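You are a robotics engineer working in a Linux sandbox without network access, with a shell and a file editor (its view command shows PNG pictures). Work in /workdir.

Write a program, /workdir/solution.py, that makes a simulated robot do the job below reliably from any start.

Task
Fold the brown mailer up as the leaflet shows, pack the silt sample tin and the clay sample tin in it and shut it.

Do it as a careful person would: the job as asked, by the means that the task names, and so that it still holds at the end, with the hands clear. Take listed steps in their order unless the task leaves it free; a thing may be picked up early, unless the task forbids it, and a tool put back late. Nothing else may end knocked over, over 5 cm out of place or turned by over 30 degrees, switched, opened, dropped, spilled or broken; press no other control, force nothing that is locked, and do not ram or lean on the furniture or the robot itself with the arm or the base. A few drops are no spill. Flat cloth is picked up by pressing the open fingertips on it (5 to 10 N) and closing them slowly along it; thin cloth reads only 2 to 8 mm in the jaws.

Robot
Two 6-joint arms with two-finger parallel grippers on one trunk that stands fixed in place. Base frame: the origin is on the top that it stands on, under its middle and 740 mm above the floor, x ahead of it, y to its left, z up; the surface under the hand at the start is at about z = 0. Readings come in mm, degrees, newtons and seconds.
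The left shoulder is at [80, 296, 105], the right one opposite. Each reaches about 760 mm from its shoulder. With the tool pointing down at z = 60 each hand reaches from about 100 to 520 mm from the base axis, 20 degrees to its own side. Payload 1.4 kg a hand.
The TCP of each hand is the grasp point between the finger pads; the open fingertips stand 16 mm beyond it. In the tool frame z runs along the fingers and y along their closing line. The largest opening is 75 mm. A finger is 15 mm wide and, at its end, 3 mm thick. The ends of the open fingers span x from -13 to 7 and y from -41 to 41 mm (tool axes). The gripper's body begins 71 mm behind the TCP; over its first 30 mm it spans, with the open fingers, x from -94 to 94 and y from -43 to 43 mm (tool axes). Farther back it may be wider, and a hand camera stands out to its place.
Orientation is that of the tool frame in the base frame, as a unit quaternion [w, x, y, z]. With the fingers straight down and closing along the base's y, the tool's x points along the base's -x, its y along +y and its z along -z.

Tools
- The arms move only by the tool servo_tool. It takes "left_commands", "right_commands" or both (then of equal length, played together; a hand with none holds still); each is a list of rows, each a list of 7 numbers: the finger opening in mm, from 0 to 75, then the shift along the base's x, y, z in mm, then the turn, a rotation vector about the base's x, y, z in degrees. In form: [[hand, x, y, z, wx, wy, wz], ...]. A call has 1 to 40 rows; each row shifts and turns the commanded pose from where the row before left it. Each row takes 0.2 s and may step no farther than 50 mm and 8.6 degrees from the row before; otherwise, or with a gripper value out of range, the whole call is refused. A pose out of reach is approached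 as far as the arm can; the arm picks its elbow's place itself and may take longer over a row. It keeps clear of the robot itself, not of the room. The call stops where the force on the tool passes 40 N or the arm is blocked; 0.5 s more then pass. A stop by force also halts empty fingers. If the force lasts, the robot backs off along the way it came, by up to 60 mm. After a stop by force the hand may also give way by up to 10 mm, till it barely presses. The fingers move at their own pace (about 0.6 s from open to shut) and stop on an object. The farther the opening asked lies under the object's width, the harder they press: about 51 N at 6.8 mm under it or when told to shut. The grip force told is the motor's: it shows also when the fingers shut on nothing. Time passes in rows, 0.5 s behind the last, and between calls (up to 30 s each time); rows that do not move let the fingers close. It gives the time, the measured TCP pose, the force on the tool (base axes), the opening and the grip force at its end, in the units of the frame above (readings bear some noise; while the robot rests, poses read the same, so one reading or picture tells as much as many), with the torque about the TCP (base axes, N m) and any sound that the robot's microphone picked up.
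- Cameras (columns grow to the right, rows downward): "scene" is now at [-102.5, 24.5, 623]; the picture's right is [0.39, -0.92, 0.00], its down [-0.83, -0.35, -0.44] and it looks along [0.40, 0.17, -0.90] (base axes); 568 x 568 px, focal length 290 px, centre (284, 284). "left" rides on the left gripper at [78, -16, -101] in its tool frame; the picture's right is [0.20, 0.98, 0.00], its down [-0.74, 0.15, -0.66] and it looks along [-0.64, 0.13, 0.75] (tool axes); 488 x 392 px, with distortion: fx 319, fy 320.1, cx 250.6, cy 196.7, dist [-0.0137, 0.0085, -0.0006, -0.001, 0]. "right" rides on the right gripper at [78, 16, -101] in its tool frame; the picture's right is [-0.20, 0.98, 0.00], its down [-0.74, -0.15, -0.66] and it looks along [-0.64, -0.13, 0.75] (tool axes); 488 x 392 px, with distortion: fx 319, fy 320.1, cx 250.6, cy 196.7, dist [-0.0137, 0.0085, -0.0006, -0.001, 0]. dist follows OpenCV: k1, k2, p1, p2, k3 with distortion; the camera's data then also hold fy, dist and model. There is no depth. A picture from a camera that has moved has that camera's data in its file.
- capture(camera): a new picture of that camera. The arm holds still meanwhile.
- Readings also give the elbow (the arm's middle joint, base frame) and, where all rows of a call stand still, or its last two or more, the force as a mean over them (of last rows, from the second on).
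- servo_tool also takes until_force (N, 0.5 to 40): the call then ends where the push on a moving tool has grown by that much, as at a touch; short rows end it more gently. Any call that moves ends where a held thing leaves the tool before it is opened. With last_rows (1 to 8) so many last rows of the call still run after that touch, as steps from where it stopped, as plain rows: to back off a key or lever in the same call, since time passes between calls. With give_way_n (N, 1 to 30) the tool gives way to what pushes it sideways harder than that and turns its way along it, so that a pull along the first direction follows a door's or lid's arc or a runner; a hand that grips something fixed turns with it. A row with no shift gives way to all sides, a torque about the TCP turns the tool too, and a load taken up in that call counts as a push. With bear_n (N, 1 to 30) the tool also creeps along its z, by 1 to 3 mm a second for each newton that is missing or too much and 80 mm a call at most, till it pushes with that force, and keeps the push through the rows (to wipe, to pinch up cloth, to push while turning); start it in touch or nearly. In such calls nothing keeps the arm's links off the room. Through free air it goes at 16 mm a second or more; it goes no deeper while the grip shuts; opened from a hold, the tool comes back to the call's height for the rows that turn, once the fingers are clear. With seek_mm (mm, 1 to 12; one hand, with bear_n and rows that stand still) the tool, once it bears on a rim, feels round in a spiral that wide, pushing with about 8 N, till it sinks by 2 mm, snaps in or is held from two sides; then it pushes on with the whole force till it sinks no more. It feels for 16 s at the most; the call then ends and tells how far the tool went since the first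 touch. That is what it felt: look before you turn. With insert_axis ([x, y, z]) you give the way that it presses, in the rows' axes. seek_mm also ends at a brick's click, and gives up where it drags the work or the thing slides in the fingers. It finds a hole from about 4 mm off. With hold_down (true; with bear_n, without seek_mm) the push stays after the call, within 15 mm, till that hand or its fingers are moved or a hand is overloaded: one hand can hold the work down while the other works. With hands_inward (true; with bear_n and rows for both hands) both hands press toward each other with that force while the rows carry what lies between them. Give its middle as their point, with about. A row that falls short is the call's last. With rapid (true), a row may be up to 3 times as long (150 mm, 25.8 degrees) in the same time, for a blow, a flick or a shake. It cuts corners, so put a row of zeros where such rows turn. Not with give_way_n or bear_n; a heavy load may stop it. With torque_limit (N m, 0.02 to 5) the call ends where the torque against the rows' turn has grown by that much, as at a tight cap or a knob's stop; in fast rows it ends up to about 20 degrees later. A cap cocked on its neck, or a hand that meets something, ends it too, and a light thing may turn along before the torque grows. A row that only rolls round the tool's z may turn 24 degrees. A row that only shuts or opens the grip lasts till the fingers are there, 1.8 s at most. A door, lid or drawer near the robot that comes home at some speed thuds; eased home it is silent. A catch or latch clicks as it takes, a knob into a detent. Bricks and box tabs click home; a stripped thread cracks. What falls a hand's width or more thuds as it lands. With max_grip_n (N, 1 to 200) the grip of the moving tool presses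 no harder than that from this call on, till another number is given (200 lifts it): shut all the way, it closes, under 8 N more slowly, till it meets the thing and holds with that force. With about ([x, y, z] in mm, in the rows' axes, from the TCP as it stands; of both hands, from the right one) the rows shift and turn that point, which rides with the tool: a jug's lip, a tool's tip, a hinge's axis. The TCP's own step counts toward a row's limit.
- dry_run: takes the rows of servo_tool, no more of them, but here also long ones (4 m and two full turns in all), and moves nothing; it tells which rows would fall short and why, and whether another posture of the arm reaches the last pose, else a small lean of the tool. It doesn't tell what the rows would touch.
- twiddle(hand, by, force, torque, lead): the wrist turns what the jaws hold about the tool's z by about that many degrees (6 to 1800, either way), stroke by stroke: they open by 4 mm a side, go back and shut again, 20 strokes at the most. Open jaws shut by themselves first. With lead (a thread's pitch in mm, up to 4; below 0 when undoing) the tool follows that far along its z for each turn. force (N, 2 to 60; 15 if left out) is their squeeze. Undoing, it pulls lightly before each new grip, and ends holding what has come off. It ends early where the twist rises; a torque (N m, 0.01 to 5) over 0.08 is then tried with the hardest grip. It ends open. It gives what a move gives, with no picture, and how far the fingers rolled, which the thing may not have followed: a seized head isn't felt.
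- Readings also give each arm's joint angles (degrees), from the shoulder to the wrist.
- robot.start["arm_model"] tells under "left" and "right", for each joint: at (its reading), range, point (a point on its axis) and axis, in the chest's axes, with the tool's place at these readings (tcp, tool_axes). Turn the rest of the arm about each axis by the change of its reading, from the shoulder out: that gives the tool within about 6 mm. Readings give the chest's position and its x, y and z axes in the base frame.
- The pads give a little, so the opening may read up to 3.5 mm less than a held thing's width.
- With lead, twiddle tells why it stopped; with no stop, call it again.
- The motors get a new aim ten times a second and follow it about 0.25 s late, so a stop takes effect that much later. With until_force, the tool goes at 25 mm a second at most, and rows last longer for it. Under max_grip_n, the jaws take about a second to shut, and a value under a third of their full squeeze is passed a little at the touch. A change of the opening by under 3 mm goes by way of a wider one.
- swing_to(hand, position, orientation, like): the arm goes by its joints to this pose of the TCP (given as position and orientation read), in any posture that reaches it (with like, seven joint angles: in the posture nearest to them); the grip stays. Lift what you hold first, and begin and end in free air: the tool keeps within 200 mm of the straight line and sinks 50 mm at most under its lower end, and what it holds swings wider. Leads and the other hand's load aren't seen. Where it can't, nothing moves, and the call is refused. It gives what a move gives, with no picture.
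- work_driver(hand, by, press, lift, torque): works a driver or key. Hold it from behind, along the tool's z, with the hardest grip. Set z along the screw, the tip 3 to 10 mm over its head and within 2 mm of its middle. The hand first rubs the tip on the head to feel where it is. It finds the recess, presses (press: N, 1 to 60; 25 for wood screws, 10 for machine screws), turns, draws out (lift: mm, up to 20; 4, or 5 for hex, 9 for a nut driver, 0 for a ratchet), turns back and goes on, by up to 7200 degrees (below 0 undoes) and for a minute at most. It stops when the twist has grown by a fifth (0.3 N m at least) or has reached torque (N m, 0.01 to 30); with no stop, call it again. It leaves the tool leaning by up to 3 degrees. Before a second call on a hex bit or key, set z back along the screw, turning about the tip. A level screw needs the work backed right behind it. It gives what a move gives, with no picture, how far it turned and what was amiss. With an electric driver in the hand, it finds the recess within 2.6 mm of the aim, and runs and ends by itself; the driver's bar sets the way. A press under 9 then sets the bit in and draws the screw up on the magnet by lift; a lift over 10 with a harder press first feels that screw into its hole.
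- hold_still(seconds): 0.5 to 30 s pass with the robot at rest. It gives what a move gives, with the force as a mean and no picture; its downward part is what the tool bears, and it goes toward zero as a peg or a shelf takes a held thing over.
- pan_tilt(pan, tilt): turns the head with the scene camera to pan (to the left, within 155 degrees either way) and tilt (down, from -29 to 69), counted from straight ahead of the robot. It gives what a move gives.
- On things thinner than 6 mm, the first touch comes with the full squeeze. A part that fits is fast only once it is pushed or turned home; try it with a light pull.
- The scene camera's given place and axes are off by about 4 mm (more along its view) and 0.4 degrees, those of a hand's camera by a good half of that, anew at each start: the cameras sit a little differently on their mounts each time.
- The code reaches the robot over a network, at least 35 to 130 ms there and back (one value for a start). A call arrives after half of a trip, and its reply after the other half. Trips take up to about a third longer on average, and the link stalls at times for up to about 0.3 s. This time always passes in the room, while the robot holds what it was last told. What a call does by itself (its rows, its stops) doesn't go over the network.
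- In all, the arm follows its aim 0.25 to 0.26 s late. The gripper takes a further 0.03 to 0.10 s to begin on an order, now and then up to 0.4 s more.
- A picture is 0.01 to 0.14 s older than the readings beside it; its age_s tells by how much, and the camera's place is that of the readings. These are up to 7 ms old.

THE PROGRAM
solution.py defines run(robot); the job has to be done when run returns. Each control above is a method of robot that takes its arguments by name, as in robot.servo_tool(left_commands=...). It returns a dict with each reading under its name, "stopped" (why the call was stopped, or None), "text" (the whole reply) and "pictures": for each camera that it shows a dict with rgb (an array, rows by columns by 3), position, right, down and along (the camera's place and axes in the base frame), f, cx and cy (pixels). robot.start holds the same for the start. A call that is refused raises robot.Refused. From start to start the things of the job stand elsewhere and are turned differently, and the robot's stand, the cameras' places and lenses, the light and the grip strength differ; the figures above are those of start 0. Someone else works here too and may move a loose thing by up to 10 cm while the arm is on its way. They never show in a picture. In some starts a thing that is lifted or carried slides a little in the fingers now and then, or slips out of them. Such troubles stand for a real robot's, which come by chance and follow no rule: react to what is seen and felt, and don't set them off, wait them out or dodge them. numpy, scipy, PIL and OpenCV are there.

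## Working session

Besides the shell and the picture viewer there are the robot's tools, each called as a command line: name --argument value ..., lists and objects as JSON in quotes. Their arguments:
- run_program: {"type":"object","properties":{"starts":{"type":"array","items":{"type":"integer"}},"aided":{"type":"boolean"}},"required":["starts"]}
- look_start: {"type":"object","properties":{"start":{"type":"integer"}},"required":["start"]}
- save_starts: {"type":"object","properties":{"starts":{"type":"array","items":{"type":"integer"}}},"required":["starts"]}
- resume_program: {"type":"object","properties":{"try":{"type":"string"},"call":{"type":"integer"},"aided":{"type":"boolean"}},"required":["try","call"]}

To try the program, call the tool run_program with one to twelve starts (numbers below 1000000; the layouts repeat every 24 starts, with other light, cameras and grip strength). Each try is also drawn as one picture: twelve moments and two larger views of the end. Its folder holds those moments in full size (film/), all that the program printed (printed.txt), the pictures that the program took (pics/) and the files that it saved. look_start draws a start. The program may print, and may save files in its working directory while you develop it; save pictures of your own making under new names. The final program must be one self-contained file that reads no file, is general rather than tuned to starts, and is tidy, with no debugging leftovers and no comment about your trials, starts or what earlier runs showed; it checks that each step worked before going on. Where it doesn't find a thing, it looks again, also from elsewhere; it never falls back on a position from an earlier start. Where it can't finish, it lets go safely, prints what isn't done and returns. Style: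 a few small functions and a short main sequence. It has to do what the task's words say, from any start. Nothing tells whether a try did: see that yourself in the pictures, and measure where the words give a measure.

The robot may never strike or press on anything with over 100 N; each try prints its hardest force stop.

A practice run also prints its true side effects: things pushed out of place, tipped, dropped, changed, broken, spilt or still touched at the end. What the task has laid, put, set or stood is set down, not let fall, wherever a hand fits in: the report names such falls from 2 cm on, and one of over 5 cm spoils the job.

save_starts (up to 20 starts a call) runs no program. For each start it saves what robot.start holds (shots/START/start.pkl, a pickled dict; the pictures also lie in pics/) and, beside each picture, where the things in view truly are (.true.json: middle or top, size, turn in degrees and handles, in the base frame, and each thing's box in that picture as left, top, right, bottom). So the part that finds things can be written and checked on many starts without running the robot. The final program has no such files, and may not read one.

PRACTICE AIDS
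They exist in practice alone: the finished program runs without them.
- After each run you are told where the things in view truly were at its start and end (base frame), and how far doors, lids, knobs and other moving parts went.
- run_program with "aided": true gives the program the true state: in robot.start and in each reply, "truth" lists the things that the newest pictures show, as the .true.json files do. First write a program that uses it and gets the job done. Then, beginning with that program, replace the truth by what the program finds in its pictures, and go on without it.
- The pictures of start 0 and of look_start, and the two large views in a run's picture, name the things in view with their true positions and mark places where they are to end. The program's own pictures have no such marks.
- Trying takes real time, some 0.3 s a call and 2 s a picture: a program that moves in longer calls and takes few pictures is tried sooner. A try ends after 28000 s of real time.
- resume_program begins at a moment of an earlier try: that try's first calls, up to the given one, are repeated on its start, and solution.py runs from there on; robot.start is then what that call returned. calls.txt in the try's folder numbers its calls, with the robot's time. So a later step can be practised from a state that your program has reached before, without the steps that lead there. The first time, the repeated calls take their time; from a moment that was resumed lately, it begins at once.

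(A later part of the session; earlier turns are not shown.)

```bash
cd /workdir; cat src/h_steps.py
```

```text
# ---------------------------------------------------------------- the steps

def expect(job, angles):
    job.mailer = job.mailer.but(angles)


def check(job, panel, least, angles):
    """Looks which of the angles the panel is at, and makes sure that it is folded far enough."""
    job.look(**{panel: angles})
    if job.mailer[panel] < least:
        raise Trouble(f'the {panel} panel does not stay folded')


def play_stroke(job, hand, ways):
    job.approach(hand, ways[0])
    job.stroke(hand, ways[1:])


def pin_down(job, tip, axes, push):
    """The left hand presses the blank on the table."""
    pin = Way(tip, axes, 0, push).of('left')
    job.approach('left', pin.moved(Z * 45, push=(0, 0, 0)))
    job.rig.pin('left', *job.placed('left', [pin]))


def prise(job, ways):
    """Gives the shift with which the fingertips met the table."""
    job.approach('right', ways[0].moved(Z * 45))
    shift = job.rig.land('right', *job.placed('right', ways[:1]))
    job.stroke('right', ways[1:], shift)
    return shift


def prise_wing(job):
    """Raises the lid's right wing a little, to lift the lid by."""
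    pin_down(job, vec(-48, 150, 3), aim(180, 19, -60), (6, 0, -22))
    ways = prise_ways(vec(77, 168, 0), 0, 43, -90, 10, .35, 50)
    shift = prise(job, ways)
    job.stroke('right', [replace(ways[-1], push=(0, 0, 0), step=8).moved(X * 10), ways[0].moved(Z * 55, step=15)])
    job.lift('left')
    expect(job, {'right wing': 20})
    return shift * Z


def lift_lid(job):
    """Brings the back wall halfway up, with the lid."""
    if job.mailer['right wing']:
        job.look(**{'back': range(0, 80, 4), 'right wing': range(0, 61, 6)})
    if job.mailer['back'] < 8:
        expect(job, {'back': 0})
        lay_blank(job, leeway=1.7)
    shift = 0 if job.mailer['back'] or job.mailer['right wing'] > 12 else prise_wing(job)
    pin_down(job, vec(-48, 12, 3), aim(230, 23, -35), (2, 2.5, -19))
    ways = lid_scoop_ways(job.mailer['back']) if job.mailer['back'] else lid_lift_ways()
    job.approach('right', ways[0])
    job.stroke('right', ways[1:], shift)
    job.lift('left')
    job.park('right')
    expect(job, {'back': 45, 'right wing': 22})
    check(job, 'back', 33, range(0, 80, 4))


def slide_forward(job, goal=(225, -25, -89)):
    """Makes room in front of the blank. Of each hand one finger pushes the back wall's foot and the other keeps
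    the base from tipping."""
    push = Way(vec(74, 29, 7), aim(20, 27, 0), 56)
    clear = push.moved(Y * -11, step=12)
    for _ in range(3):
        if job.mailer['x'] > goal[0] - 12:
            return
        for hand in SIDE:
            job.approach(hand, clear.moved(Z * 40))
        for hand in SIDE:
            job.stroke(hand, [clear, push])
        poses = np.linspace(job.mailer.pose, goal, int(norm(job.mailer.misses(goal)) / 7) + 2)
        job.rig.play({hand: [(job.rig.command(hand, push.of(hand).placed(job.mailer.at(pose).frame)), push.gap)
                             for pose in poses] for hand in SIDE})
        job.mailer = job.mailer.at(goal).but({'back': 43})
        for hand in SIDE:
            job.stroke(hand, [clear, clear.moved((0, -4, 40), step=15)])
        job.park('right')
        job.look()
    raise Trouble('the blank does not slide forward')


def raise_front(job):
    slide_forward(job)
    pin_down(job, vec(-41, 28, 3), aim(135, 25, 60), (0, -5, -24))
    ways = prise_ways(vec(-25, -54, 0), -90, 54.5, 90, 17, .15, 40)
    while job.mailer['front'] < 20:
        shift = prise(job, ways)
        job.stroke('right', [replace(ways[-1], push=(0, 0, 0), step=8).moved((0, -16, 8)), ways[0].moved((0, -4, 35))])
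        expect(job, {'front': job.mailer['front'] + 11})
    job.look()
    expect(job, {'front': 19})
    job.stroke('right', front_ways(), shift * Z)
    job.lift('left', 75)
    job.park(*SIDE)
    expect(job, {'front': 91, 'left front ear': -33, 'right front ear': -33})
    job.look(front=range(0, 111, 10))
    if job.mailer['front'] < 70:
        expect(job, {'front': 19, 'left front ear': 0, 'right front ear': 0})
        raise Trouble('the front wall does not come up')


def take_hold(job, hand, u, lean):
    """Grips the front wall."""
    grip = front_grip(u, lean)
    for _ in range(3):
        off = 6 if job.mailer['back'] > 70 else 0
        above = grip.moved((22 * np.tan(np.radians(lean)), -off, 55), gap=56)
        job.approach(hand, above)
        job.stroke(hand, [grip.moved(-off * Y, gap=56, step=12), grip.moved(-Y, stay=1)])
        if 1 < job.rig.opening(hand) < 7:
            return grip
        job.let_go(hand, 56)
        job.park(hand)
    raise Trouble('the front wall is not felt in the fingers')


def carry(job, hand, grip, goal, push):
    """Slides the gripped mailer to the goal (x, y, yaw) and holds it down there."""
    job.mailer = job.mailer.at(goal)
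    job.stroke(hand, [grip.moved(Z * 2, step=12), replace(grip, push=-push * Z)])
    job.look()


def pose_for(hand, x, y, yaw):
    return (x, y, yaw) if hand == 'right' else (x, -y, -180 - yaw)


def release(job, holder):
    job.park(OTHER[holder])
    job.let_go(holder)
    job.park(holder)


def raise_back(job):
    carry(job, 'right', take_hold(job, 'right', 25, 0), (162, 10, -90), 5)
    release(job, 'right')
    job.look(back=range(30, 101, 5))
    pin_down(job, vec(-155, 10, 3), aim(180, 20, 90), (0, 2, -24))
    play_stroke(job, 'right', back_ways(min(job.mailer['back'], 80)))
    job.lift('left', 75)
    job.park(*SIDE)
    expect(job, {'back': 90, 'left back ear': -18, 'right back ear': -18})
    check(job, 'back', 80, range(30, 111, 5))


def straighten(job, hand):
    """Makes sure that the back wall is upright."""
    for _ in range(3):
        job.look(back=range(56, 101, 4))
        if job.mailer['back'] > 83:
            return
        play_stroke(job, hand, upright_ways(job.mailer['back']))
        expect(job, {'back': 88})
    raise Trouble('the back wall does not stay upright')


def push_ear(job, hand, pushing, leaving):
    play_stroke(job, hand, pushing)
    behind = norm(job.mailer.frame.into(job.rig.here(hand).tip)[:2] - pushing[-1].of(hand).tip[:2])
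    job.stroke(hand, leaving)
    if behind > 14:
        raise Trouble(f'a {hand} ear jams')


def fold_ears(job, hand):
    holder, back, front = OTHER[hand], f'{hand} back ear', f'{hand} front ear'
    grip = take_hold(job, holder, 40, 30)
    if job.mailer[back] < 40:
        carry(job, holder, grip, pose_for(hand, 182, 28, -92), 12)
        push_ear(job, hand, *BACK_EAR_OVER)
        expect(job, {back: 50})
        job.park(hand)
    carry(job, holder, grip, pose_for(hand, 224, 36, -92), 12)
    for ear, ways, angles in ((back, BACK_EAR_HOME, {back: 92, 'back': 74}), (front, FRONT_EAR_HOME, {front: 90})):
        if job.mailer[ear] < 80:
            push_ear(job, hand, *ways)
            expect(job, angles)
    straighten(job, hand)
    if job.mailer[f'{hand} wing'] > 10:
        play_stroke(job, hand, wing_back_ways())
        expect(job, {f'{hand} wing': -3})
    release(job, holder)
    for ear in (back, front):
        check(job, ear, 80, range(-45, 51, 12))


def is_locked(job, hand):
    """Whether both tabs of this side have been heard to click home."""
    return job.rig.clicks >= job.clicks_before.setdefault(hand, job.rig.clicks) + 2


def roll_side_in(job, hand):
    holder, wall, rim, lining = OTHER[hand], f'{hand} wall', f'{hand} rim', f'{hand} lining'
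    if job.mailer[wall] < 25 or not job.mailer.is_near(pose_for(hand, 215, 0, -62), (25, 25, 8)):
        grip = take_hold(job, hand, 25, 0)
        carry(job, hand, grip, pose_for(hand, 225, 0, -62), 5)
        if job.mailer[wall] < 25:
            job.stroke(hand, tumble_ways(grip))
            expect(job, {wall: 32})
        job.let_go(hand)
    ways = SIDE_UP_AGAIN if job.mailer[lining] else SIDE_UP
    job.approach(hand, ways[0])
    job.stroke(holder, [replace(take_hold(job, holder, 40, 30), push=-15 * Z)])
    play_stroke(job, hand, ways)
    expect(job, {wall: 52, rim: 55, lining: 63})
    job.stroke(hand, LINING_DOWN)
    for gap in (9, 8.2, 7.4, 6.6, 5.5):
        if not is_locked(job, hand):
            *ready, draw = tab_ways(gap)
            job.stroke(hand, ready)
            job.stroke(hand, [draw], until_force=28)
    job.rig.follow(hand, [job.rig.here(hand).moved(Z * 3, gap=0, stay=1)])
    job.stroke(hand, SIDE_LEAVE)
    if not is_locked(job, hand):
        raise Trouble(f'the {hand} side wall is not heard to lock')
    release(job, holder)


def lock_side(job, hand):
    try:
        if not is_locked(job, hand):
            roll_side_in(job, hand)
    finally:
        if is_locked(job, hand):
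            expect(job, {f'{hand} wall': 90, f'{hand} rim': 81, f'{hand} lining': 99})


def put_in(job, hand, u):
    """Sets the held tin down in the mailer at u."""
    entry = Way(vec(190, -10, 78), aim(0, 0, 0))
    down = Way(vec(-SIDE[hand] * u, -3, GRIP_HEIGHT + CARD), entry.axes)
    job.approach(hand, entry)
    if holds_tin(job, hand):
        job.stroke(hand, [down.moved(Z * 69, step=20)])
        set_down(job, hand, *job.placed(hand, [down]), 56)
        job.stroke(hand, [replace(entry, gap=56, step=25)])
    job.park(hand)


def loose_tins(job):
    return [foot for foot in job.tins if (np.abs(job.mailer.frame.into(foot)) > (70, 40, FAR)).any()]


def pack_tins(job):
    for _ in range(16):
        job.tins = loose_tins(job)
        job.look()
        search_tins(job, job.mailer.frame.p)
        loose = loose_tins(job)
        if not loose:
            job.tins = []
            return job.park(*SIDE)
        taking = job.best_of([option for hand in SIDE for option in grip_options(hand, loose[0])])
        first = job.mailer.frame.into(min(job.tins, key=lambda foot: norm(foot - job.mailer.frame.p)))[0]
        if not taking:
            move_aside(job, loose[0])
        elif pick_up(job, *taking):
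            put_in(job, taking[0], 28 * SIDE[taking[0]] if len(loose) == 2 else first - 56 * np.sign(first))
    raise Trouble('a sample tin does not stay in the fingers')


def fold_lid(job, hand):
    holder = OTHER[hand]
    carry(job, holder, take_hold(job, holder, 40, 30), pose_for(hand, 215, 45, -86), 12)
    for panel, ways, angle in (('flap', flap_ways(), 66), (f'{hand} wing', wing_ways(), 96)):
        if job.mailer[panel] < 45:
            play_stroke(job, hand, ways)
            expect(job, {panel: angle})
    release(job, holder)
    check(job, 'flap', 45, (0, 12))
    check(job, f'{hand} wing', 45, (0, 15, 30))


def shut_lid(job):
    play_stroke(job, 'right', shut_ways())
    expect(job, {'lid': 90, 'flap': 90})
    job.park('right')
    check(job, 'lid', 85, range(0, 91, 10))


def put_leaflet_back(job):
    if job.leaflet_home:
        if leaflet_distance(job.leaflet_home, job.mailer.place(EDGE_POINT, EDGE_PANEL)).min() < 30:
            play_stroke(job, 'right', SHOVE)
            job.mailer = job.mailer.at(job.mailer.pose - X * 70)
        slide_leaflet(job, job.leaflet_home)


STEPS = (('finding the blank', survey), ('learning the arms', learn_errors), ('moving the tins aside', clear_table),
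         ('moving the leaflet aside', make_room), ('laying the blank ready', lay_blank),
         ('learning the arms there', learn_errors),
         ('lifting the lid', lift_lid), ('raising the front wall', raise_front), ('raising the back wall', raise_back),
         ('folding the right ears', fold_ears, 'right'), ('folding the left ears', fold_ears, 'left'),
         ('locking the right side', lock_side, 'right'), ('locking the left side', lock_side, 'left'),
         ('packing the tins', pack_tins),
         ('folding the flap and right wing', fold_lid, 'right'), ('folding the left wing', fold_lid, 'left'),
         ('shutting the lid', shut_lid), ('putting the leaflet back', put_leaflet_back))


def withdraw(job):
    """Sets down or lets go whatever the hands are at, parks them and looks where the mailer has got to."""
    for hand in SIDE:
        with suppress(Trouble, job.rig.robot.Refused):
            if holds_tin(job, hand):
                here = job.rig.here(hand)
                job.rig.follow(hand, [here.moved(Z * (GRIP_HEIGHT - here.tip[2]))], until_force=10)
            if job.rig.here(hand).tip[2] < 170:
                job.let_go(hand, max(40, job.rig.gap[hand]))
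    for hand in (*SIDE, *SIDE):
        with suppress(Trouble, job.rig.robot.Refused):
            job.park(hand)
    if job.mailer:
        with suppress(Trouble):
            job.look()


def persist(job, step, *arguments, tries=5):
    """Does a step, beginning it afresh when it goes wrong."""
    for left in reversed(range(tries)):
        try:
            return step(job, *arguments)
        except (Trouble, job.rig.robot.Refused, ValueError, IndexError) as trouble:
            withdraw(job)
            if not left:
                raise Trouble(trouble) from None


def run(robot):
    job = Job(robot)
    for number, (_, *step) in enumerate(STEPS):
        try:
            persist(job, *step)
        except Trouble as trouble:
            print(f'Stopped because {trouble}. Not done:', ', '.join(name for name, *_ in STEPS[number:]))
            return
    print('The mailer is folded, packed and shut.')
```

```bash
cd /workdir; cat dev/tail.py; cat dev/build.py; cat src/g_strokes.py
```

```text
# ================================================================ development only
import pickle as _pk, time as _time, traceback as _tb, os as _os, sys as _sys
np.set_printoptions(precision=1, suppress=True, linewidth=220)
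_NAMES = {'front wall': 'front', 'back wall': 'back', 'lid': 'lid', 'tuck flap': 'flap'}
for _h in SIDE:
    _NAMES.update({f'{_h} front ear': f'{_h} front ear', f'{_h} back ear': f'{_h} back ear', f'{_h} lid wing': f'{_h} wing',
                   f'{_h} outer wall': f'{_h} wall', f'{_h} wall top': f'{_h} rim', f'{_h} inner wall': f'{_h} lining'})
_SHORT = {n: (n[0] + ''.join(w[:1] if i < len(n.split()) - 2 else w[:2] for i, w in enumerate(n.split()[1:])) if ' ' in n else n) for n in _NAMES.values()}


class _D:
    n = 0; log = []; truth = {}; job = None; lines = []; states = {}; pics = 0


def _say(*a):
    _D.lines.append(' '.join(str(x) for x in (_D.n, *a)))


def _angles():
    t = _D.truth
    o = [f"{_SHORT[v]}={t[k]['now']:.0f}" for k, v in _NAMES.items() if k in t and abs(t[k]['now']) > 1.5]
    m = t.get('brown mailer')
    return ' '.join(o) + (f" @{m['centre'][0]:.0f},{m['centre'][1]:.0f},{m['yaw']:.0f}" + (f" tilt{m['tilt']}" if m['tilt'] > 1 else '') if m else '')


def _where():
    return '<'.join(f.name for f in _tb.extract_stack()[::-1] if f.name[0] not in '_<' and f.name not in ('call', 'play', 'follow', 'run'))[:70]


def _note(name, r):
    t = r.get('truth', [])
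    for x in t.get('things', []) if isinstance(t, dict) else t:
        _D.truth[x['name'].replace('brown mailer ', '')] = x
    j = _D.job
    _D.log.append(dict(n=_D.n, name=name, where=_where(), known=dict(_D.truth), stopped=r.get('stopped'),
                       cams={c: {a: b for a, b in p.items() if a != 'rgb'} for c, p in r.get('pictures', {}).items()},
                       state={k: v for k, v in j.rig.reading.items() if k[:4] in ('left', 'righ', 'cloc')},
                       sent={h: (f.p, f.R) for h, f in j.rig.sent.items()}, errors=dict(j.rig.errors),
                       mailer=j.mailer and dict(j.mailer.state), leaflet=j.leaflet and (j.leaflet.p, j.leaflet.R), tins=list(j.tins)))
    odd = [l[:170] for l in r.get('text', '').split('\n') if l and name in ('servo_tool', 'swing_to', 'hold_still') and not l.startswith(('left_', 'right_', 'clock', 'chest', 'head', 'left joints allow', 'right joints allow', 'stops so far'))]
    if odd: _say('   !', _where(), odd)


_call = Rig.call
def _dcall(self, name, **kw):
    r = _call(self, name, **kw); _D.n += 1; _note(name, r); return r
Rig.call = _dcall


def _wrap(owner, name, after):
    f = getattr(owner, name) if isinstance(owner, type) else owner[name]
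    def _g(*a, **k):
        r = f(*a, **k); after(r, *a, **k); return r
    setattr(owner, name, _g) if isinstance(owner, type) else owner.__setitem__(name, _g)


def _loc(h):
    j = _D.job; f = j.mailer.frame
    return f"{h[0]} {f.into(j.rig.here(h).tip)} F{j.rig.force(h) @ f.R} g{j.rig.opening(h)}"


def _looked(share, job, **k):
    m, t = job.mailer, _D.truth.get('brown mailer')
    e = f"err {vec(m['x'] - t['centre'][0], m['y'] - t['centre'][1], wrap(m['yaw'] - t['yaw']))}" if t else f"{vec(m['x'], m['y'], m['yaw'])}"
    _say('  look', f'{share:.2f}', e, f"back {m['back']:.0f}" if m['back'] else '', {n: m[n] for n in k if n != 'back'} or '', _where()[:40])
_wrap(Job, 'look', _looked)
_wrap(Job, 'stroke', lambda r, job, h, *a, **k: _say(' stroke', _where()[:30], _loc(h), _angles()))
_wrap(Rig, 'land', lambda r, rig, h, w: _say('  land', h[0], r))
_wrap(Rig, 'first_blocked', lambda r, rig, h, rows: r is None or _say('  blocked', h, r, 'goal', posture(h, rows[-1][0].p, rows[-1][0].R), _where()[:50]))
_wrap(Job, 'route', lambda r, job, h, goal, *a: r is not None or _say('  no route', h, job.rig.q(h), 'goal', goal, _where()[:50]))
_wrap(globals(), 'push_ear', lambda r, job, h, a, b: _say(' ear', _angles()))
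_wrap(Rig, 'pin', lambda r, rig, h, w: _say('  pin', _loc(h)))
_wrap(globals(), 'push_blank', lambda r, job, p: _say(' push', r, p, PUSH_PATH[p, 0, :2], f'len {norm(PUSH_PATH[p, -1] - PUSH_PATH[p, 1]):.0f} turn {PUSH_TURN[p, -1]:.0f}', _angles()))
_wrap(globals(), 'find_tins', lambda r, pic: _say('  tins', *r, 'true', [_D.truth.get(c + ' sample tin', {}).get('centre') for c in ('silt', 'clay')], _where()[:30]))
_wrap(globals(), 'find_leaflet', lambda r, *a: _say('  leaflet', r and (r.out(vec(0, 96, 0)), round(bearing(r.R[:, 0]))), 'true', [_D.truth.get('mailer leaflet', {}).get(k) for k in ('centre', 'yaw', 'tilt')]))
_wrap(globals(), 'pick_up', lambda r, job, h, w: _say(' pick_up', h, w[-1].tip, r, job.rig.opening(h)))
_wrap(globals(), 'calibrate', lambda r, s, l, t: _say(' calibrate', len(s), 'touch', [(h[0], round(true_tool(h, f, r[0][h]).out(TIP)[2] - z)) for h, f, z in t], *[(h, r[0][h]) for h in r[0]]))
if _OPT.get('trace'):
    _follow = Rig.follow
    def _dfollow(self, hand, ways, **k):
        if len(ways) < 4 or k or not _OPT['trace'](_D.job, _where()): return _follow(self, hand, ways, **k)
        for w in ways:
            _follow(self, hand, [w]); _OPT.get('snap') and self.call('capture', camera=_OPT['snap']); _say('    way', _D.job.mailer.frame.into(w.tip), _loc(hand), _angles())
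        return True
    Rig.follow = _dfollow


def _dump(job):
    r = job.rig
    return dict(n=_D.n, truth=dict(_D.truth), errors=r.errors, sent={h: (f.p, f.R) for h, f in r.sent.items()}, gap=dict(r.gap), astray=set(r.astray),
                lenses={h: (p.K, p.clear.shape) for h, p in r.lenses.items()}, mounts={h: (f.p, f.R) for h, f in r.mounts.items()},
                mailer=job.mailer and dict(job.mailer.state), leaflet=job.leaflet and (job.leaflet.p, job.leaflet.R), table=None if job.table is None else job.table.astype(np.int16),
                tins=list(job.tins), span=dict(job.span), home=job.leaflet_home and (job.leaflet_home.p, job.leaflet_home.R), reading={k: v for k, v in r.reading.items() if k[:4] in ('left', 'righ', 'cloc')},
                sightings=[(s.camera, s.picture.K, (s.camera_read.p, s.camera_read.R), s.tool_read and (s.tool_read.p, s.tool_read.R), vars(s.edges), s.lie) for s in job.sightings],
                lies=[dict(m.state) for m in job.lies], touches=[(h, f.p, f.R, z) for h, f, z in r.touches], more={k: v for k, v in vars(job).items() if isinstance(v, (int, float, tuple))})


def _lens(K, shape=(392, 488)):
    p = object.__new__(Picture); p.K = K; p.clear = np.ones(shape, np.float32); return p


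def _restore(robot, d):
    job = object.__new__(Job); r = job.rig = object.__new__(Rig)
    r.robot, r.reading, r.errors, r.gap, r.astray, r.clicks = robot, d['reading'], d['errors'], d['gap'], d['astray'], 0
    r.sent = {h: Frame(*f) for h, f in d['sent'].items()}; r.mounts = {h: Frame(*f) for h, f in d['mounts'].items()}
    r.lenses = {h: _lens(*v) for h, v in d['lenses'].items()}
    job.mailer = d['mailer'] and Mailer(d['mailer']); job.leaflet = d['leaflet'] and Frame(*d['leaflet']); job.table, job.tins = d['table'], list(d['tins'].values() if isinstance(d['tins'], dict) else d['tins'])
    job.sightings = [Sighting(c, _lens(K), Frame(*a), b and Frame(*b), Edges(**e), l) for c, K, a, b, e, l in d['sightings']]
    r.touches = [(h, Frame(p, R), z) for h, p, R, z in d.get('touches', [])]; job.barred = []; job.clicks_before = {}; job.span = d['span']; job.leaflet_home = d.get('home') and Frame(*d['home'])
    job.lies = [Mailer(m) for m in d['lies']]; job.random = np.random.default_rng(1); vars(job).update(d['more'])
    _D.n, _D.truth = d['n'], d['truth']
    return job


def run(robot):
    first = 0
    if _OPT.get('resume'):
        import glob as _glob
        found = [(abs(d['reading']['clock'] - robot.start['clock']) / 100 + sum(norm(np.subtract(d['reading'][h + '_position'], robot.start[h + '_position'])) for h in SIDE), k, f, d)
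                 for name in _OPT['resume'].split() for f in _glob.glob(f'/workdir/runs/{name}*/states.pkl') for k, d in _pk.load(open(f, 'rb')).items()]
        off, first, f, d = min(found, key=lambda f: f[0]); print('resumed', f.split('/')[-2], first, round(off, 2)); job = _restore(robot, d)
    else:
        job = Job(robot)
    _D.job = job; _note('start', robot.start); steps = _OPT.get('steps', lambda s: s)(list(STEPS))
    try:
        for number, (name, step, *arguments) in list(enumerate(steps))[first:_OPT.get('stop')]:
            _D.states[number] = _dump(job); t0 = _time.process_time()
            _say(f'== {number} {name}')
            def _logged(*a):
                try: step(*a)
                except Exception as e:
                    where = [f'{f.name}:{f.lineno}' for f in _tb.extract_tb(e.__traceback__)][1:]
                    _say('TROUBLE', repr(e), where, _angles()); print('trouble', number, _D.n, repr(e)[:120], [w for w in where if w[0] != '_'][:3], _angles()); raise
            persist(job, _logged, *arguments, **({'tries': _OPT['tries']} if 'tries' in _OPT else {}))
            _say(f"== done {number} clock {job.rig.reading['clock']:.0f} cpu {_time.process_time() - t0:.0f}", _angles())
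        _D.states[number + 1] = _dump(job); print('ALL OK', job.rig.reading['clock'], _angles())
    except Exception as e:
        where = [f'{f.name}:{f.lineno}' for f in _tb.extract_tb(e.__traceback__)][1:]
        _say('FAILED', repr(e), where); print('FAILED', number, repr(e)[:200], where, _angles())
        if not _OPT.get('mock'): job.rig.call('capture', camera='scene')
    finally:
        open('trace.txt', 'w').write('\n'.join(_D.lines) + '\n'); _pk.dump(_D.log, open('log.pkl', 'wb')); _pk.dump(_D.states, open('states.pkl', 'wb'))
import glob,sys,types
def source(upto='z'): return ''.join(open(f).read() for f in sorted(glob.glob('/workdir/src/?_*.py')) if f.split('/')[-1][0]<=upto)
def load(upto='z'):
    import os; open(f'/tmp/prog{os.getpid()}.tmp','w').write(source(upto)); os.replace(f'/tmp/prog{os.getpid()}.tmp','/tmp/prog.py'); sys.path.insert(0,'/tmp'); import prog; return prog
def dev(opt='{}',extra=''):
    head="import os\nfor _v in ('OMP_NUM_THREADS','OPENBLAS_NUM_THREADS'): os.environ[_v]='1'\n"
    return head+source()+'\n'+extra+f'\n_OPT = {opt}\n'+open('/workdir/dev/tail.py').read()
if __name__=='__main__':
    # build.py final | build.py "dict(stop=5)" [extra file]
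    a=sys.argv[1] if len(sys.argv)>1 else '{}'
    open('/workdir/solution.py','w').write(source() if a=='final' else dev(a,open(sys.argv[2]).read() if len(sys.argv)>2 else ''))
# ---------------------------------------------------------------- strokes, for the right hand in the mailer's frame

def spoke(out, angle):
    """The direction from a crease along a panel that lay towards the bearing out and is now folded up by the angle."""
    return heading(out) * np.cos(np.radians(angle)) + Z * np.sin(np.radians(angle))


def behind_lid(u, radius, angle, off=4):
    """A place just outside the back wall and lid when they stand at the angle."""
    return vec(u, 54, 1.5) + spoke(90, angle) * radius + spoke(90, angle - 90) * off


def prise_ways(crease, out, length, roll, squeeze, tilt, end):
    """From the table the fingertips press into a panel's edge and rise, so that friction takes the edge along."""
    def at(angle, sink, push):
        return Way(crease + spoke(out, angle) * length + heading(out) * 2.5 - Z * sink, aim(out, 1 - tilt * angle, roll),
                   0, push, 2, .2)
    return [at(0, 0, (0, 0, 0)).moved(heading(out) * 7), at(0, 2, -squeeze * heading(out))] + [
        at(t, .5, 3 * spoke(out, t + 90) - squeeze * spoke(out, t)) for t in (8, 14, *range(20, end + 1, 5))]


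def lid_lift_ways():
    """Lifts the lid and back wall by the rear edge of the raised wing, and holds them past upright."""
    def axes(t):
        return rot(Y, np.interp(t, [0, 45], [12, 25])) @ aim(80, np.interp(t, [0, 45], [8, 0]), 180)

    def edge(t, radius, drop):
        return vec(98, 54, -drop) + spoke(90, t) * radius + spoke(90, t + 90) * 7

    def inwards(t):
        return -.3 * X - .95 * spoke(90, t)
    ways = [Way(edge(0, 159, 7) + Z * z, axes(0), step=step) for z, step in ((45, 15), (10, 15), (0, 6))]
    ways += [Way(edge(0, 146, 6), axes(0), 0, 5 * inwards(0), 3, .2)]
    ways += [Way(edge(t, 140, drop) + Y * 5, axes(t), 0, push * inwards(t) + 1.3 * spoke(90, t + 90) + Z * 2 * (t < 60), 4, .2)
             for t, push, drop in ((8, 4, 6), (18, 4, 6), (30, 3.6, 6), (42, 2.4, 6), (55, 1.2, 7), (70, 0, 11), (85, 0, 18))]
    return ways + [Way(behind_lid(93, 118, 100, 2), axes(100), 0, 2 * spoke(90, 190), stay=10)] + [
        Way(behind_lid(*place), axes(100), step=10) for place in ((98, 122, 80), (98, 125, 65), (145, 125, 65))]


def lid_scoop_ways(start):
    """Reaches in from the side under the lid, which is raised to the start angle, and holds it past upright."""
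    def at(t, u=60, push=2.2, **more):
        axes = aim(*(np.interp(t, [10, 97], ends) for ends in ((-9, 30), (49, 58), (-85, -110))))
        tip = behind_lid(u, 116, t, np.interp(t, [40, 97], [14, 4]))
        return Way(np.maximum(tip, (0, 0, 5)), axes, 0, push * spoke(90, t + 90), **more)
    beside = at(start - 7, 140, 0, step=12)
    return [beside.moved(Z * 40), beside, at(start - 7, push=0), *(at(t) for t in np.linspace(start, 97, 7)[:-1]),
            at(97, stay=10), at(75, push=0, step=10), at(42, push=0, step=10), at(42, 145, 0, step=12)]


def front_ways():
    """Gets under the front wall, which is prised up a little, takes it over and presses it down inside.

    The fingers rise faster than the wall's edge, which would jam if it had to slide up them."""
    crease, length = vec(-25, -54, 0), 54.5

    def lean(t):
        return np.interp(t, [22, 70, 110], [5, 12, 30])

    def axes(t):
        return aim(-90, lean(t), 90)

    def under(t, drop):
        return crease + spoke(-90, t) * length - Z * (drop - 1) - Y * (2.6 + drop * np.tan(np.radians(10 - lean(t))))

    def behind(t, radius):
        return crease + Z * 1.5 + spoke(-90, t) * radius + spoke(-90, t - 90) * 3.7
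    ways = [Way(crease + vec(0, -length - 12, 1), axes(0)), Way(under(22, 20), axes(22), 0, Y * 6, 3, .2)]
    ways += [Way(under(t, drop), axes(t), 0, 3 * spoke(-90, t + 90) - push * spoke(-90, t), 3, .2)
             for t, drop, push in ((36, 18, 9), (52, 15.5, 7), (70, 13, 3.6))]
    ways += [Way(behind(t, radius), axes(t), 0, push * spoke(-90, t + 90), 4, .2)
             for t, radius, push in ((92, 42, 4), (120, 40, 5), (140, 38, 8))]
    upright = aim(-90, 15, 90)
    ways += [Way(behind(115, 44), upright, step=4), Way(behind(125, 44), upright, step=4)]
    ways += [Way(behind(t, 44), upright, 0, push * spoke(-90, t + 90), 2, stay)
             for t, push, stay in ((135, 4, .2), (140, 8, .2), (145, 14, .2), (150, 20, .2), (152, 26, 15))]
    return ways + [Way(behind(t, radius), upright) for t, radius in ((140, 48), (120, 48), (100, 48), (90, 75))]


def back_ways(start):
    """Takes the lid from the start angle far over the base, so that the back wall springs back to upright."""
    def axes(t):
        return rot(Y, np.interp(t, [90, 130], [25, 18])) @ aim(85, np.interp(t, [46, 100], [3, 5]), 180)

    def under(t, off):
        return behind_lid(76, 148, t, 0) + vec(0, off, -14)
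    ways = [Way(under(start, 25) + (45, 0, 20), axes(0)), Way(under(start, 20), axes(0), step=12)]
    ways += [Way(under(t, 5), axes(t), 0, push * spoke(90, t + 90)) for t, push in ((start, 0), (65, 1.5), (85, 2.5))
             if t >= start]
    ways += [Way(behind_lid(u, radius, t), axes(t), 0, push * spoke(90, t + 90))
             for t, radius, u, push in ((100, 126, 71, 2.5), (120, 100, 61, 3), (128, 70, 56, 3), (131, 46, 56, 4))]
    ways += [Way(behind_lid(56, 46, 148), axes(148), 0, 9 * spoke(90, 238), 2, 12)]
    ways += [Way(behind_lid(u, radius, t, 5), axes(t), step=8)
             for t, radius, u in ((135, 50, 56), (122, 100, 66), (102, 126, 76), (78, 135, 79))]
    return ways + [Way(behind_lid(145, 135, 78), axes(72), step=15)]


def upright_ways(start):
    """Pushes the flap from behind till the back wall, which leans outwards at the start angle, is upright."""
    axes = aim(-10, 45, 10)
    first, last = (Way(behind_lid(50, 185, t), axes, step=15) for t in (start - 11, 80))
    return [first.moved((45, 0, 45)), first, Way(behind_lid(50, 185, 93), axes, step=9, stay=1.4), last,
            last.moved((110, 0, 20), step=25)]


def ear_ways(wall, angles, stay, *keys):
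    """Pushes an ear through the angles, and leaves it. Meanwhile the hand goes through the keys: azimuth, lean, roll
    and the fingertips' height. They start low and rise, or the wall would tip inwards and jam the ear on the card."""
    def at(t, off=4.5, push=0, **more):
        ear = Mailer({wall: 87, f'right {wall} ear': t}).panels[f'right {wall} ear']
        *turn, height = (np.interp(t, np.linspace(angles[0], angles[-1], len(keys)), values) for values in zip(*keys))
        return Way(ear.out(vec(119, (54 + height) * (1 if wall == 'back' else -1), 1.5 - off)), aim(*turn), 0, ear.R @ Z * push,
                   **more)
    beside, rest = at(angles[0], 15, step=10), angles[-1] * .57
    return ([beside.moved(beside.axes[:, 2] * -48), beside,
             *(at(t, push=2, step=5) for t in angles[:-1]), at(angles[-1], push=3, step=5, stay=stay)],
            [at((angles[-1] + rest) / 2, step=8), at(rest - 14, step=8), at(rest - 14, step=15).moved((8, 0, 34))])


BACK_EAR_OVER = ear_ways('back', (-46, -23, 0, 25, 50, 72, 95), 1.4,
                         (50, 20, -90, 10), (33, 31, -96, 9), (15, 42, -101, 15), (-2, 53, -107, 22))
BACK_EAR_HOME = ear_ways('back', (44, 66, 90, 113, 136, 158), 10, (-5, 50, 38, 20), (-25, 39, 82, 26))
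FRONT_EAR_HOME = ear_ways('front', (-50, -26, -2, 23, 48, 73, 98, 123, 147), 10,
                          (-54, 22, 55, 14), (-28, 24, 66, 20), (34, 42, 18, 29))


def pinched_turn(path, stay_at, stay):
    """Pinches a panel at the first of the path's places and axes, takes it along the path and lets it go."""
    ways = [Way(*place, stay=stay * (k == stay_at)) for k, place in enumerate(path)]
    first, last = ways[0], ways[-1]
    return [first.moved(first.axes[:, 2] * -58, gap=44), replace(first, gap=44, step=12), replace(first, stay=.8),
            *ways[1:], replace(last, gap=24, stay=.4), last.moved(last.axes[:, 2] * -58, gap=24, step=12)]


def wing_back_ways():
    """Flattens the wing that was prised up, as it would be in the side wall's way."""
    return pinched_turn([(vec(77, 54, 118) + heading(-t) * 20, aim(-t, 45, 0)) for t in (22, 3, -16, -35, -19, -3)], 3, 5)


def flap_ways():
    def at(t):
        return vec(54, 54, 56.4) + rot(X, -t / 10.8) @ Z * 104.7 + rot(X, t) @ Z * 24, rot(X, t) @ aim(0, 90, 0)
    return pinched_turn([at(t) for t in (*np.linspace(0, 108, 6), 65)], 5, 7)


def wing_ways():
    """One finger sweeps the wing round to the inside of the lid; then the jaws shut on both."""
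    axes = aim(0, 80, 0)

    def sweep(u, v, gap, push=(0, 0), **more):
        return Way(vec(u, v + gap / 2 + 1.5, 106), axes, gap, (*push, 0), **more)

    def squeeze(u, gap, **more):
        return Way(vec(u, 56 - gap / 2, 106), axes, gap, **more)
    return [sweep(150, 84, 54).moved(Z * 15), sweep(106, 84, 54, step=12),
            *(sweep(*place) for place in ((108, 50, 54, (0, -1.5)), (108, 34, 54, (0, -2.5)), (101, 21, 54, (-1, -2)),
                                          (89, 15, 54, (-2, -1)), (74, 19, 54, (-2, 0)), (63, 25, 42, (-2, 1)),
                                          (56, 30, 33, (-1, 1)))),
            squeeze(51, 24, push=-X, stay=.4), squeeze(49, 12, stay=8), squeeze(70, 36, step=8),
            squeeze(125, 44, step=8).moved(Z * 15)]


def front_grip(u, lean):
    """The jaws shut on the upright front wall."""
    return Way(vec(u, -54, 28), aim(0, lean, 0))


def tumble_ways(grip):
    """Rolls the mailer, held by the front wall, onto its side wall and back, which breaks that crease."""
    crease = vec(88.3, 0, 0)
    return [Way(crease + rot(Y, t) @ (grip.tip - crease), rot(Y, t) @ grip.axes, 0, -5 * Z, 8, 5 * (t == 62))
            for t in (*np.linspace(0, 62, 10)[1:], *np.linspace(62, 0, 8)[1:])]


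def lifting(u, z, side, lean, gap, push, step=6):
    """The inner finger is at u and z; the tool leans to the side and to the front."""
    axes = rot(Y, side) @ aim(-90, lean, 0)
    return Way(vec(u, -6, z) + axes[:, 1] * np.sign(axes[0, 1]) * gap / 2, axes, gap, vec(*push), step)


def astride(u, v, z, gap, push=0, step=4, stay=0):
    return Way(vec(u, v, z), aim(-90, 38, 0), gap, -push * Z, step, stay)


# The inner finger lifts the side wall and bends its lining over; from the top if the lining is bent already.
SIDE_UP = [lifting(*place) for place in (
    (213, 50, 22, 15, 0, (0, 0, 0)), (195, 28, 24, 15, 0, (0, 0, 0), 12), (170, 36, 30, 15, 0, (0, 0, 0)),
    (152, 55, 30, 26.5, 0, (-1, 0, 0)), (130, 68, 30, 38, 0, (-2, 0, 0)), (110, 76, 22.5, 38, 14, (-2, 0, 0)),
    (92, 82, 15, 38, 28, (-2, 0, 0)), (74, 82, 7.5, 38, 42, (-2, 0, 0)), (63, 72, 0, 38, 42, (-2, 0, -1)))]
SIDE_UP_AGAIN = [lifting(*place) for place in (
    (125, 95, 30, 38, 56, (0, 0, 0)), (88, 62, 30, 38, 56, (0, 0, 0), 10), (70, 62, 22, 38, 42, (-1, 0, 0)),
    (63, 56, 8, 38, 38, (-1, 0, -1)))]
# The jaws straddle the side wall, fold its lining down inside and close in on both.
LINING_DOWN = [astride(84, -6, 52, 42, 3, stay=.4), astride(82, -6, 36, 42, 3), astride(78, 0, 22, 40, 1),
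               astride(76, 0, 11, 38, stay=.4), astride(78, 0, 11, 27, step=10, stay=.8), astride(80, 0, 14, 21, step=10, stay=.8)]
SIDE_LEAVE = [astride(84, 0, 14, 30, stay=.8), astride(84, -26, 75, 30, step=12)]


def tab_ways(gap):
    """The jaws shut to the gap and draw the lining down, so that its tabs go into their slots."""
    return [astride(82, -2, 17, 15, step=10, stay=.8), astride(84, -4, 23, 12.5, step=10), astride(84, -4, 23, gap, stay=.8),
            astride(84, 3, 9, gap, step=2, stay=.4)]


# The open fingers push the shut mailer by its back wall towards the front.
SHOVE = [Way(vec(0, v, z), aim(-90, 0, 0), 60, step=10) for v, z in ((78, 90), (78, 22), (-10, 22), (5, 22), (5, 90))]


def shut_ways():
    """One finger lies on the lid and the other keeps the flap folded under until it is behind the front wall."""
    def down(angle):
        return rot(X, angle) @ -Z

    def ridge(lid):
        return vec(0, 54, 56.4) - 104.7 * down(lid)

    def axes(tilt, lid):
        return rot(X, tilt) @ aim(0, np.interp(lid, [20, 73], [40, 8]), 0)

    def fork(lid, flap, tilt, gap=None, push=2.5):
        pad = ridge(lid) + 26 * down(lid + flap - 180) + 1.5 * down(lid + flap - 270)
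        gap = gap or (1.5 - (pad - ridge(lid)) @ down(lid + 90)) / (down(tilt + 90) @ down(lid + 90))
        return Way(pad + down(tilt + 90) * gap / 2, axes(tilt, lid), gap, -push * Z)

    def press(lid, tilt, gap, push, stay=0):
        return Way(ridge(lid) + 24 * down(lid) + 1.5 * down(lid + 90) - down(tilt + 90) * gap / 2, axes(tilt, lid), gap,
                   -push * down(lid + 90), stay=stay)
    return [Way(vec(10, 54, 205), axes(0, 0), 50), fork(0, 66, 0, 50, 0), fork(8, 90, 0, 45, 3), fork(15, 112, 0, 36, 4),
            fork(22, 130, 0), fork(35, 135, 10), fork(50, 135, 25), fork(62, 135, 35), replace(fork(73, 135, 42), stay=.6),
            press(73, 38, 45, 2), press(76, 28, 60, 2, .6), press(83, 20, 60, 3), press(92.5, 15, 60, 8, 15),
            press(90, 15, 60, 0).moved(Z * 8), press(90, 15, 60, 0).moved(Z * 70, step=12)]
```

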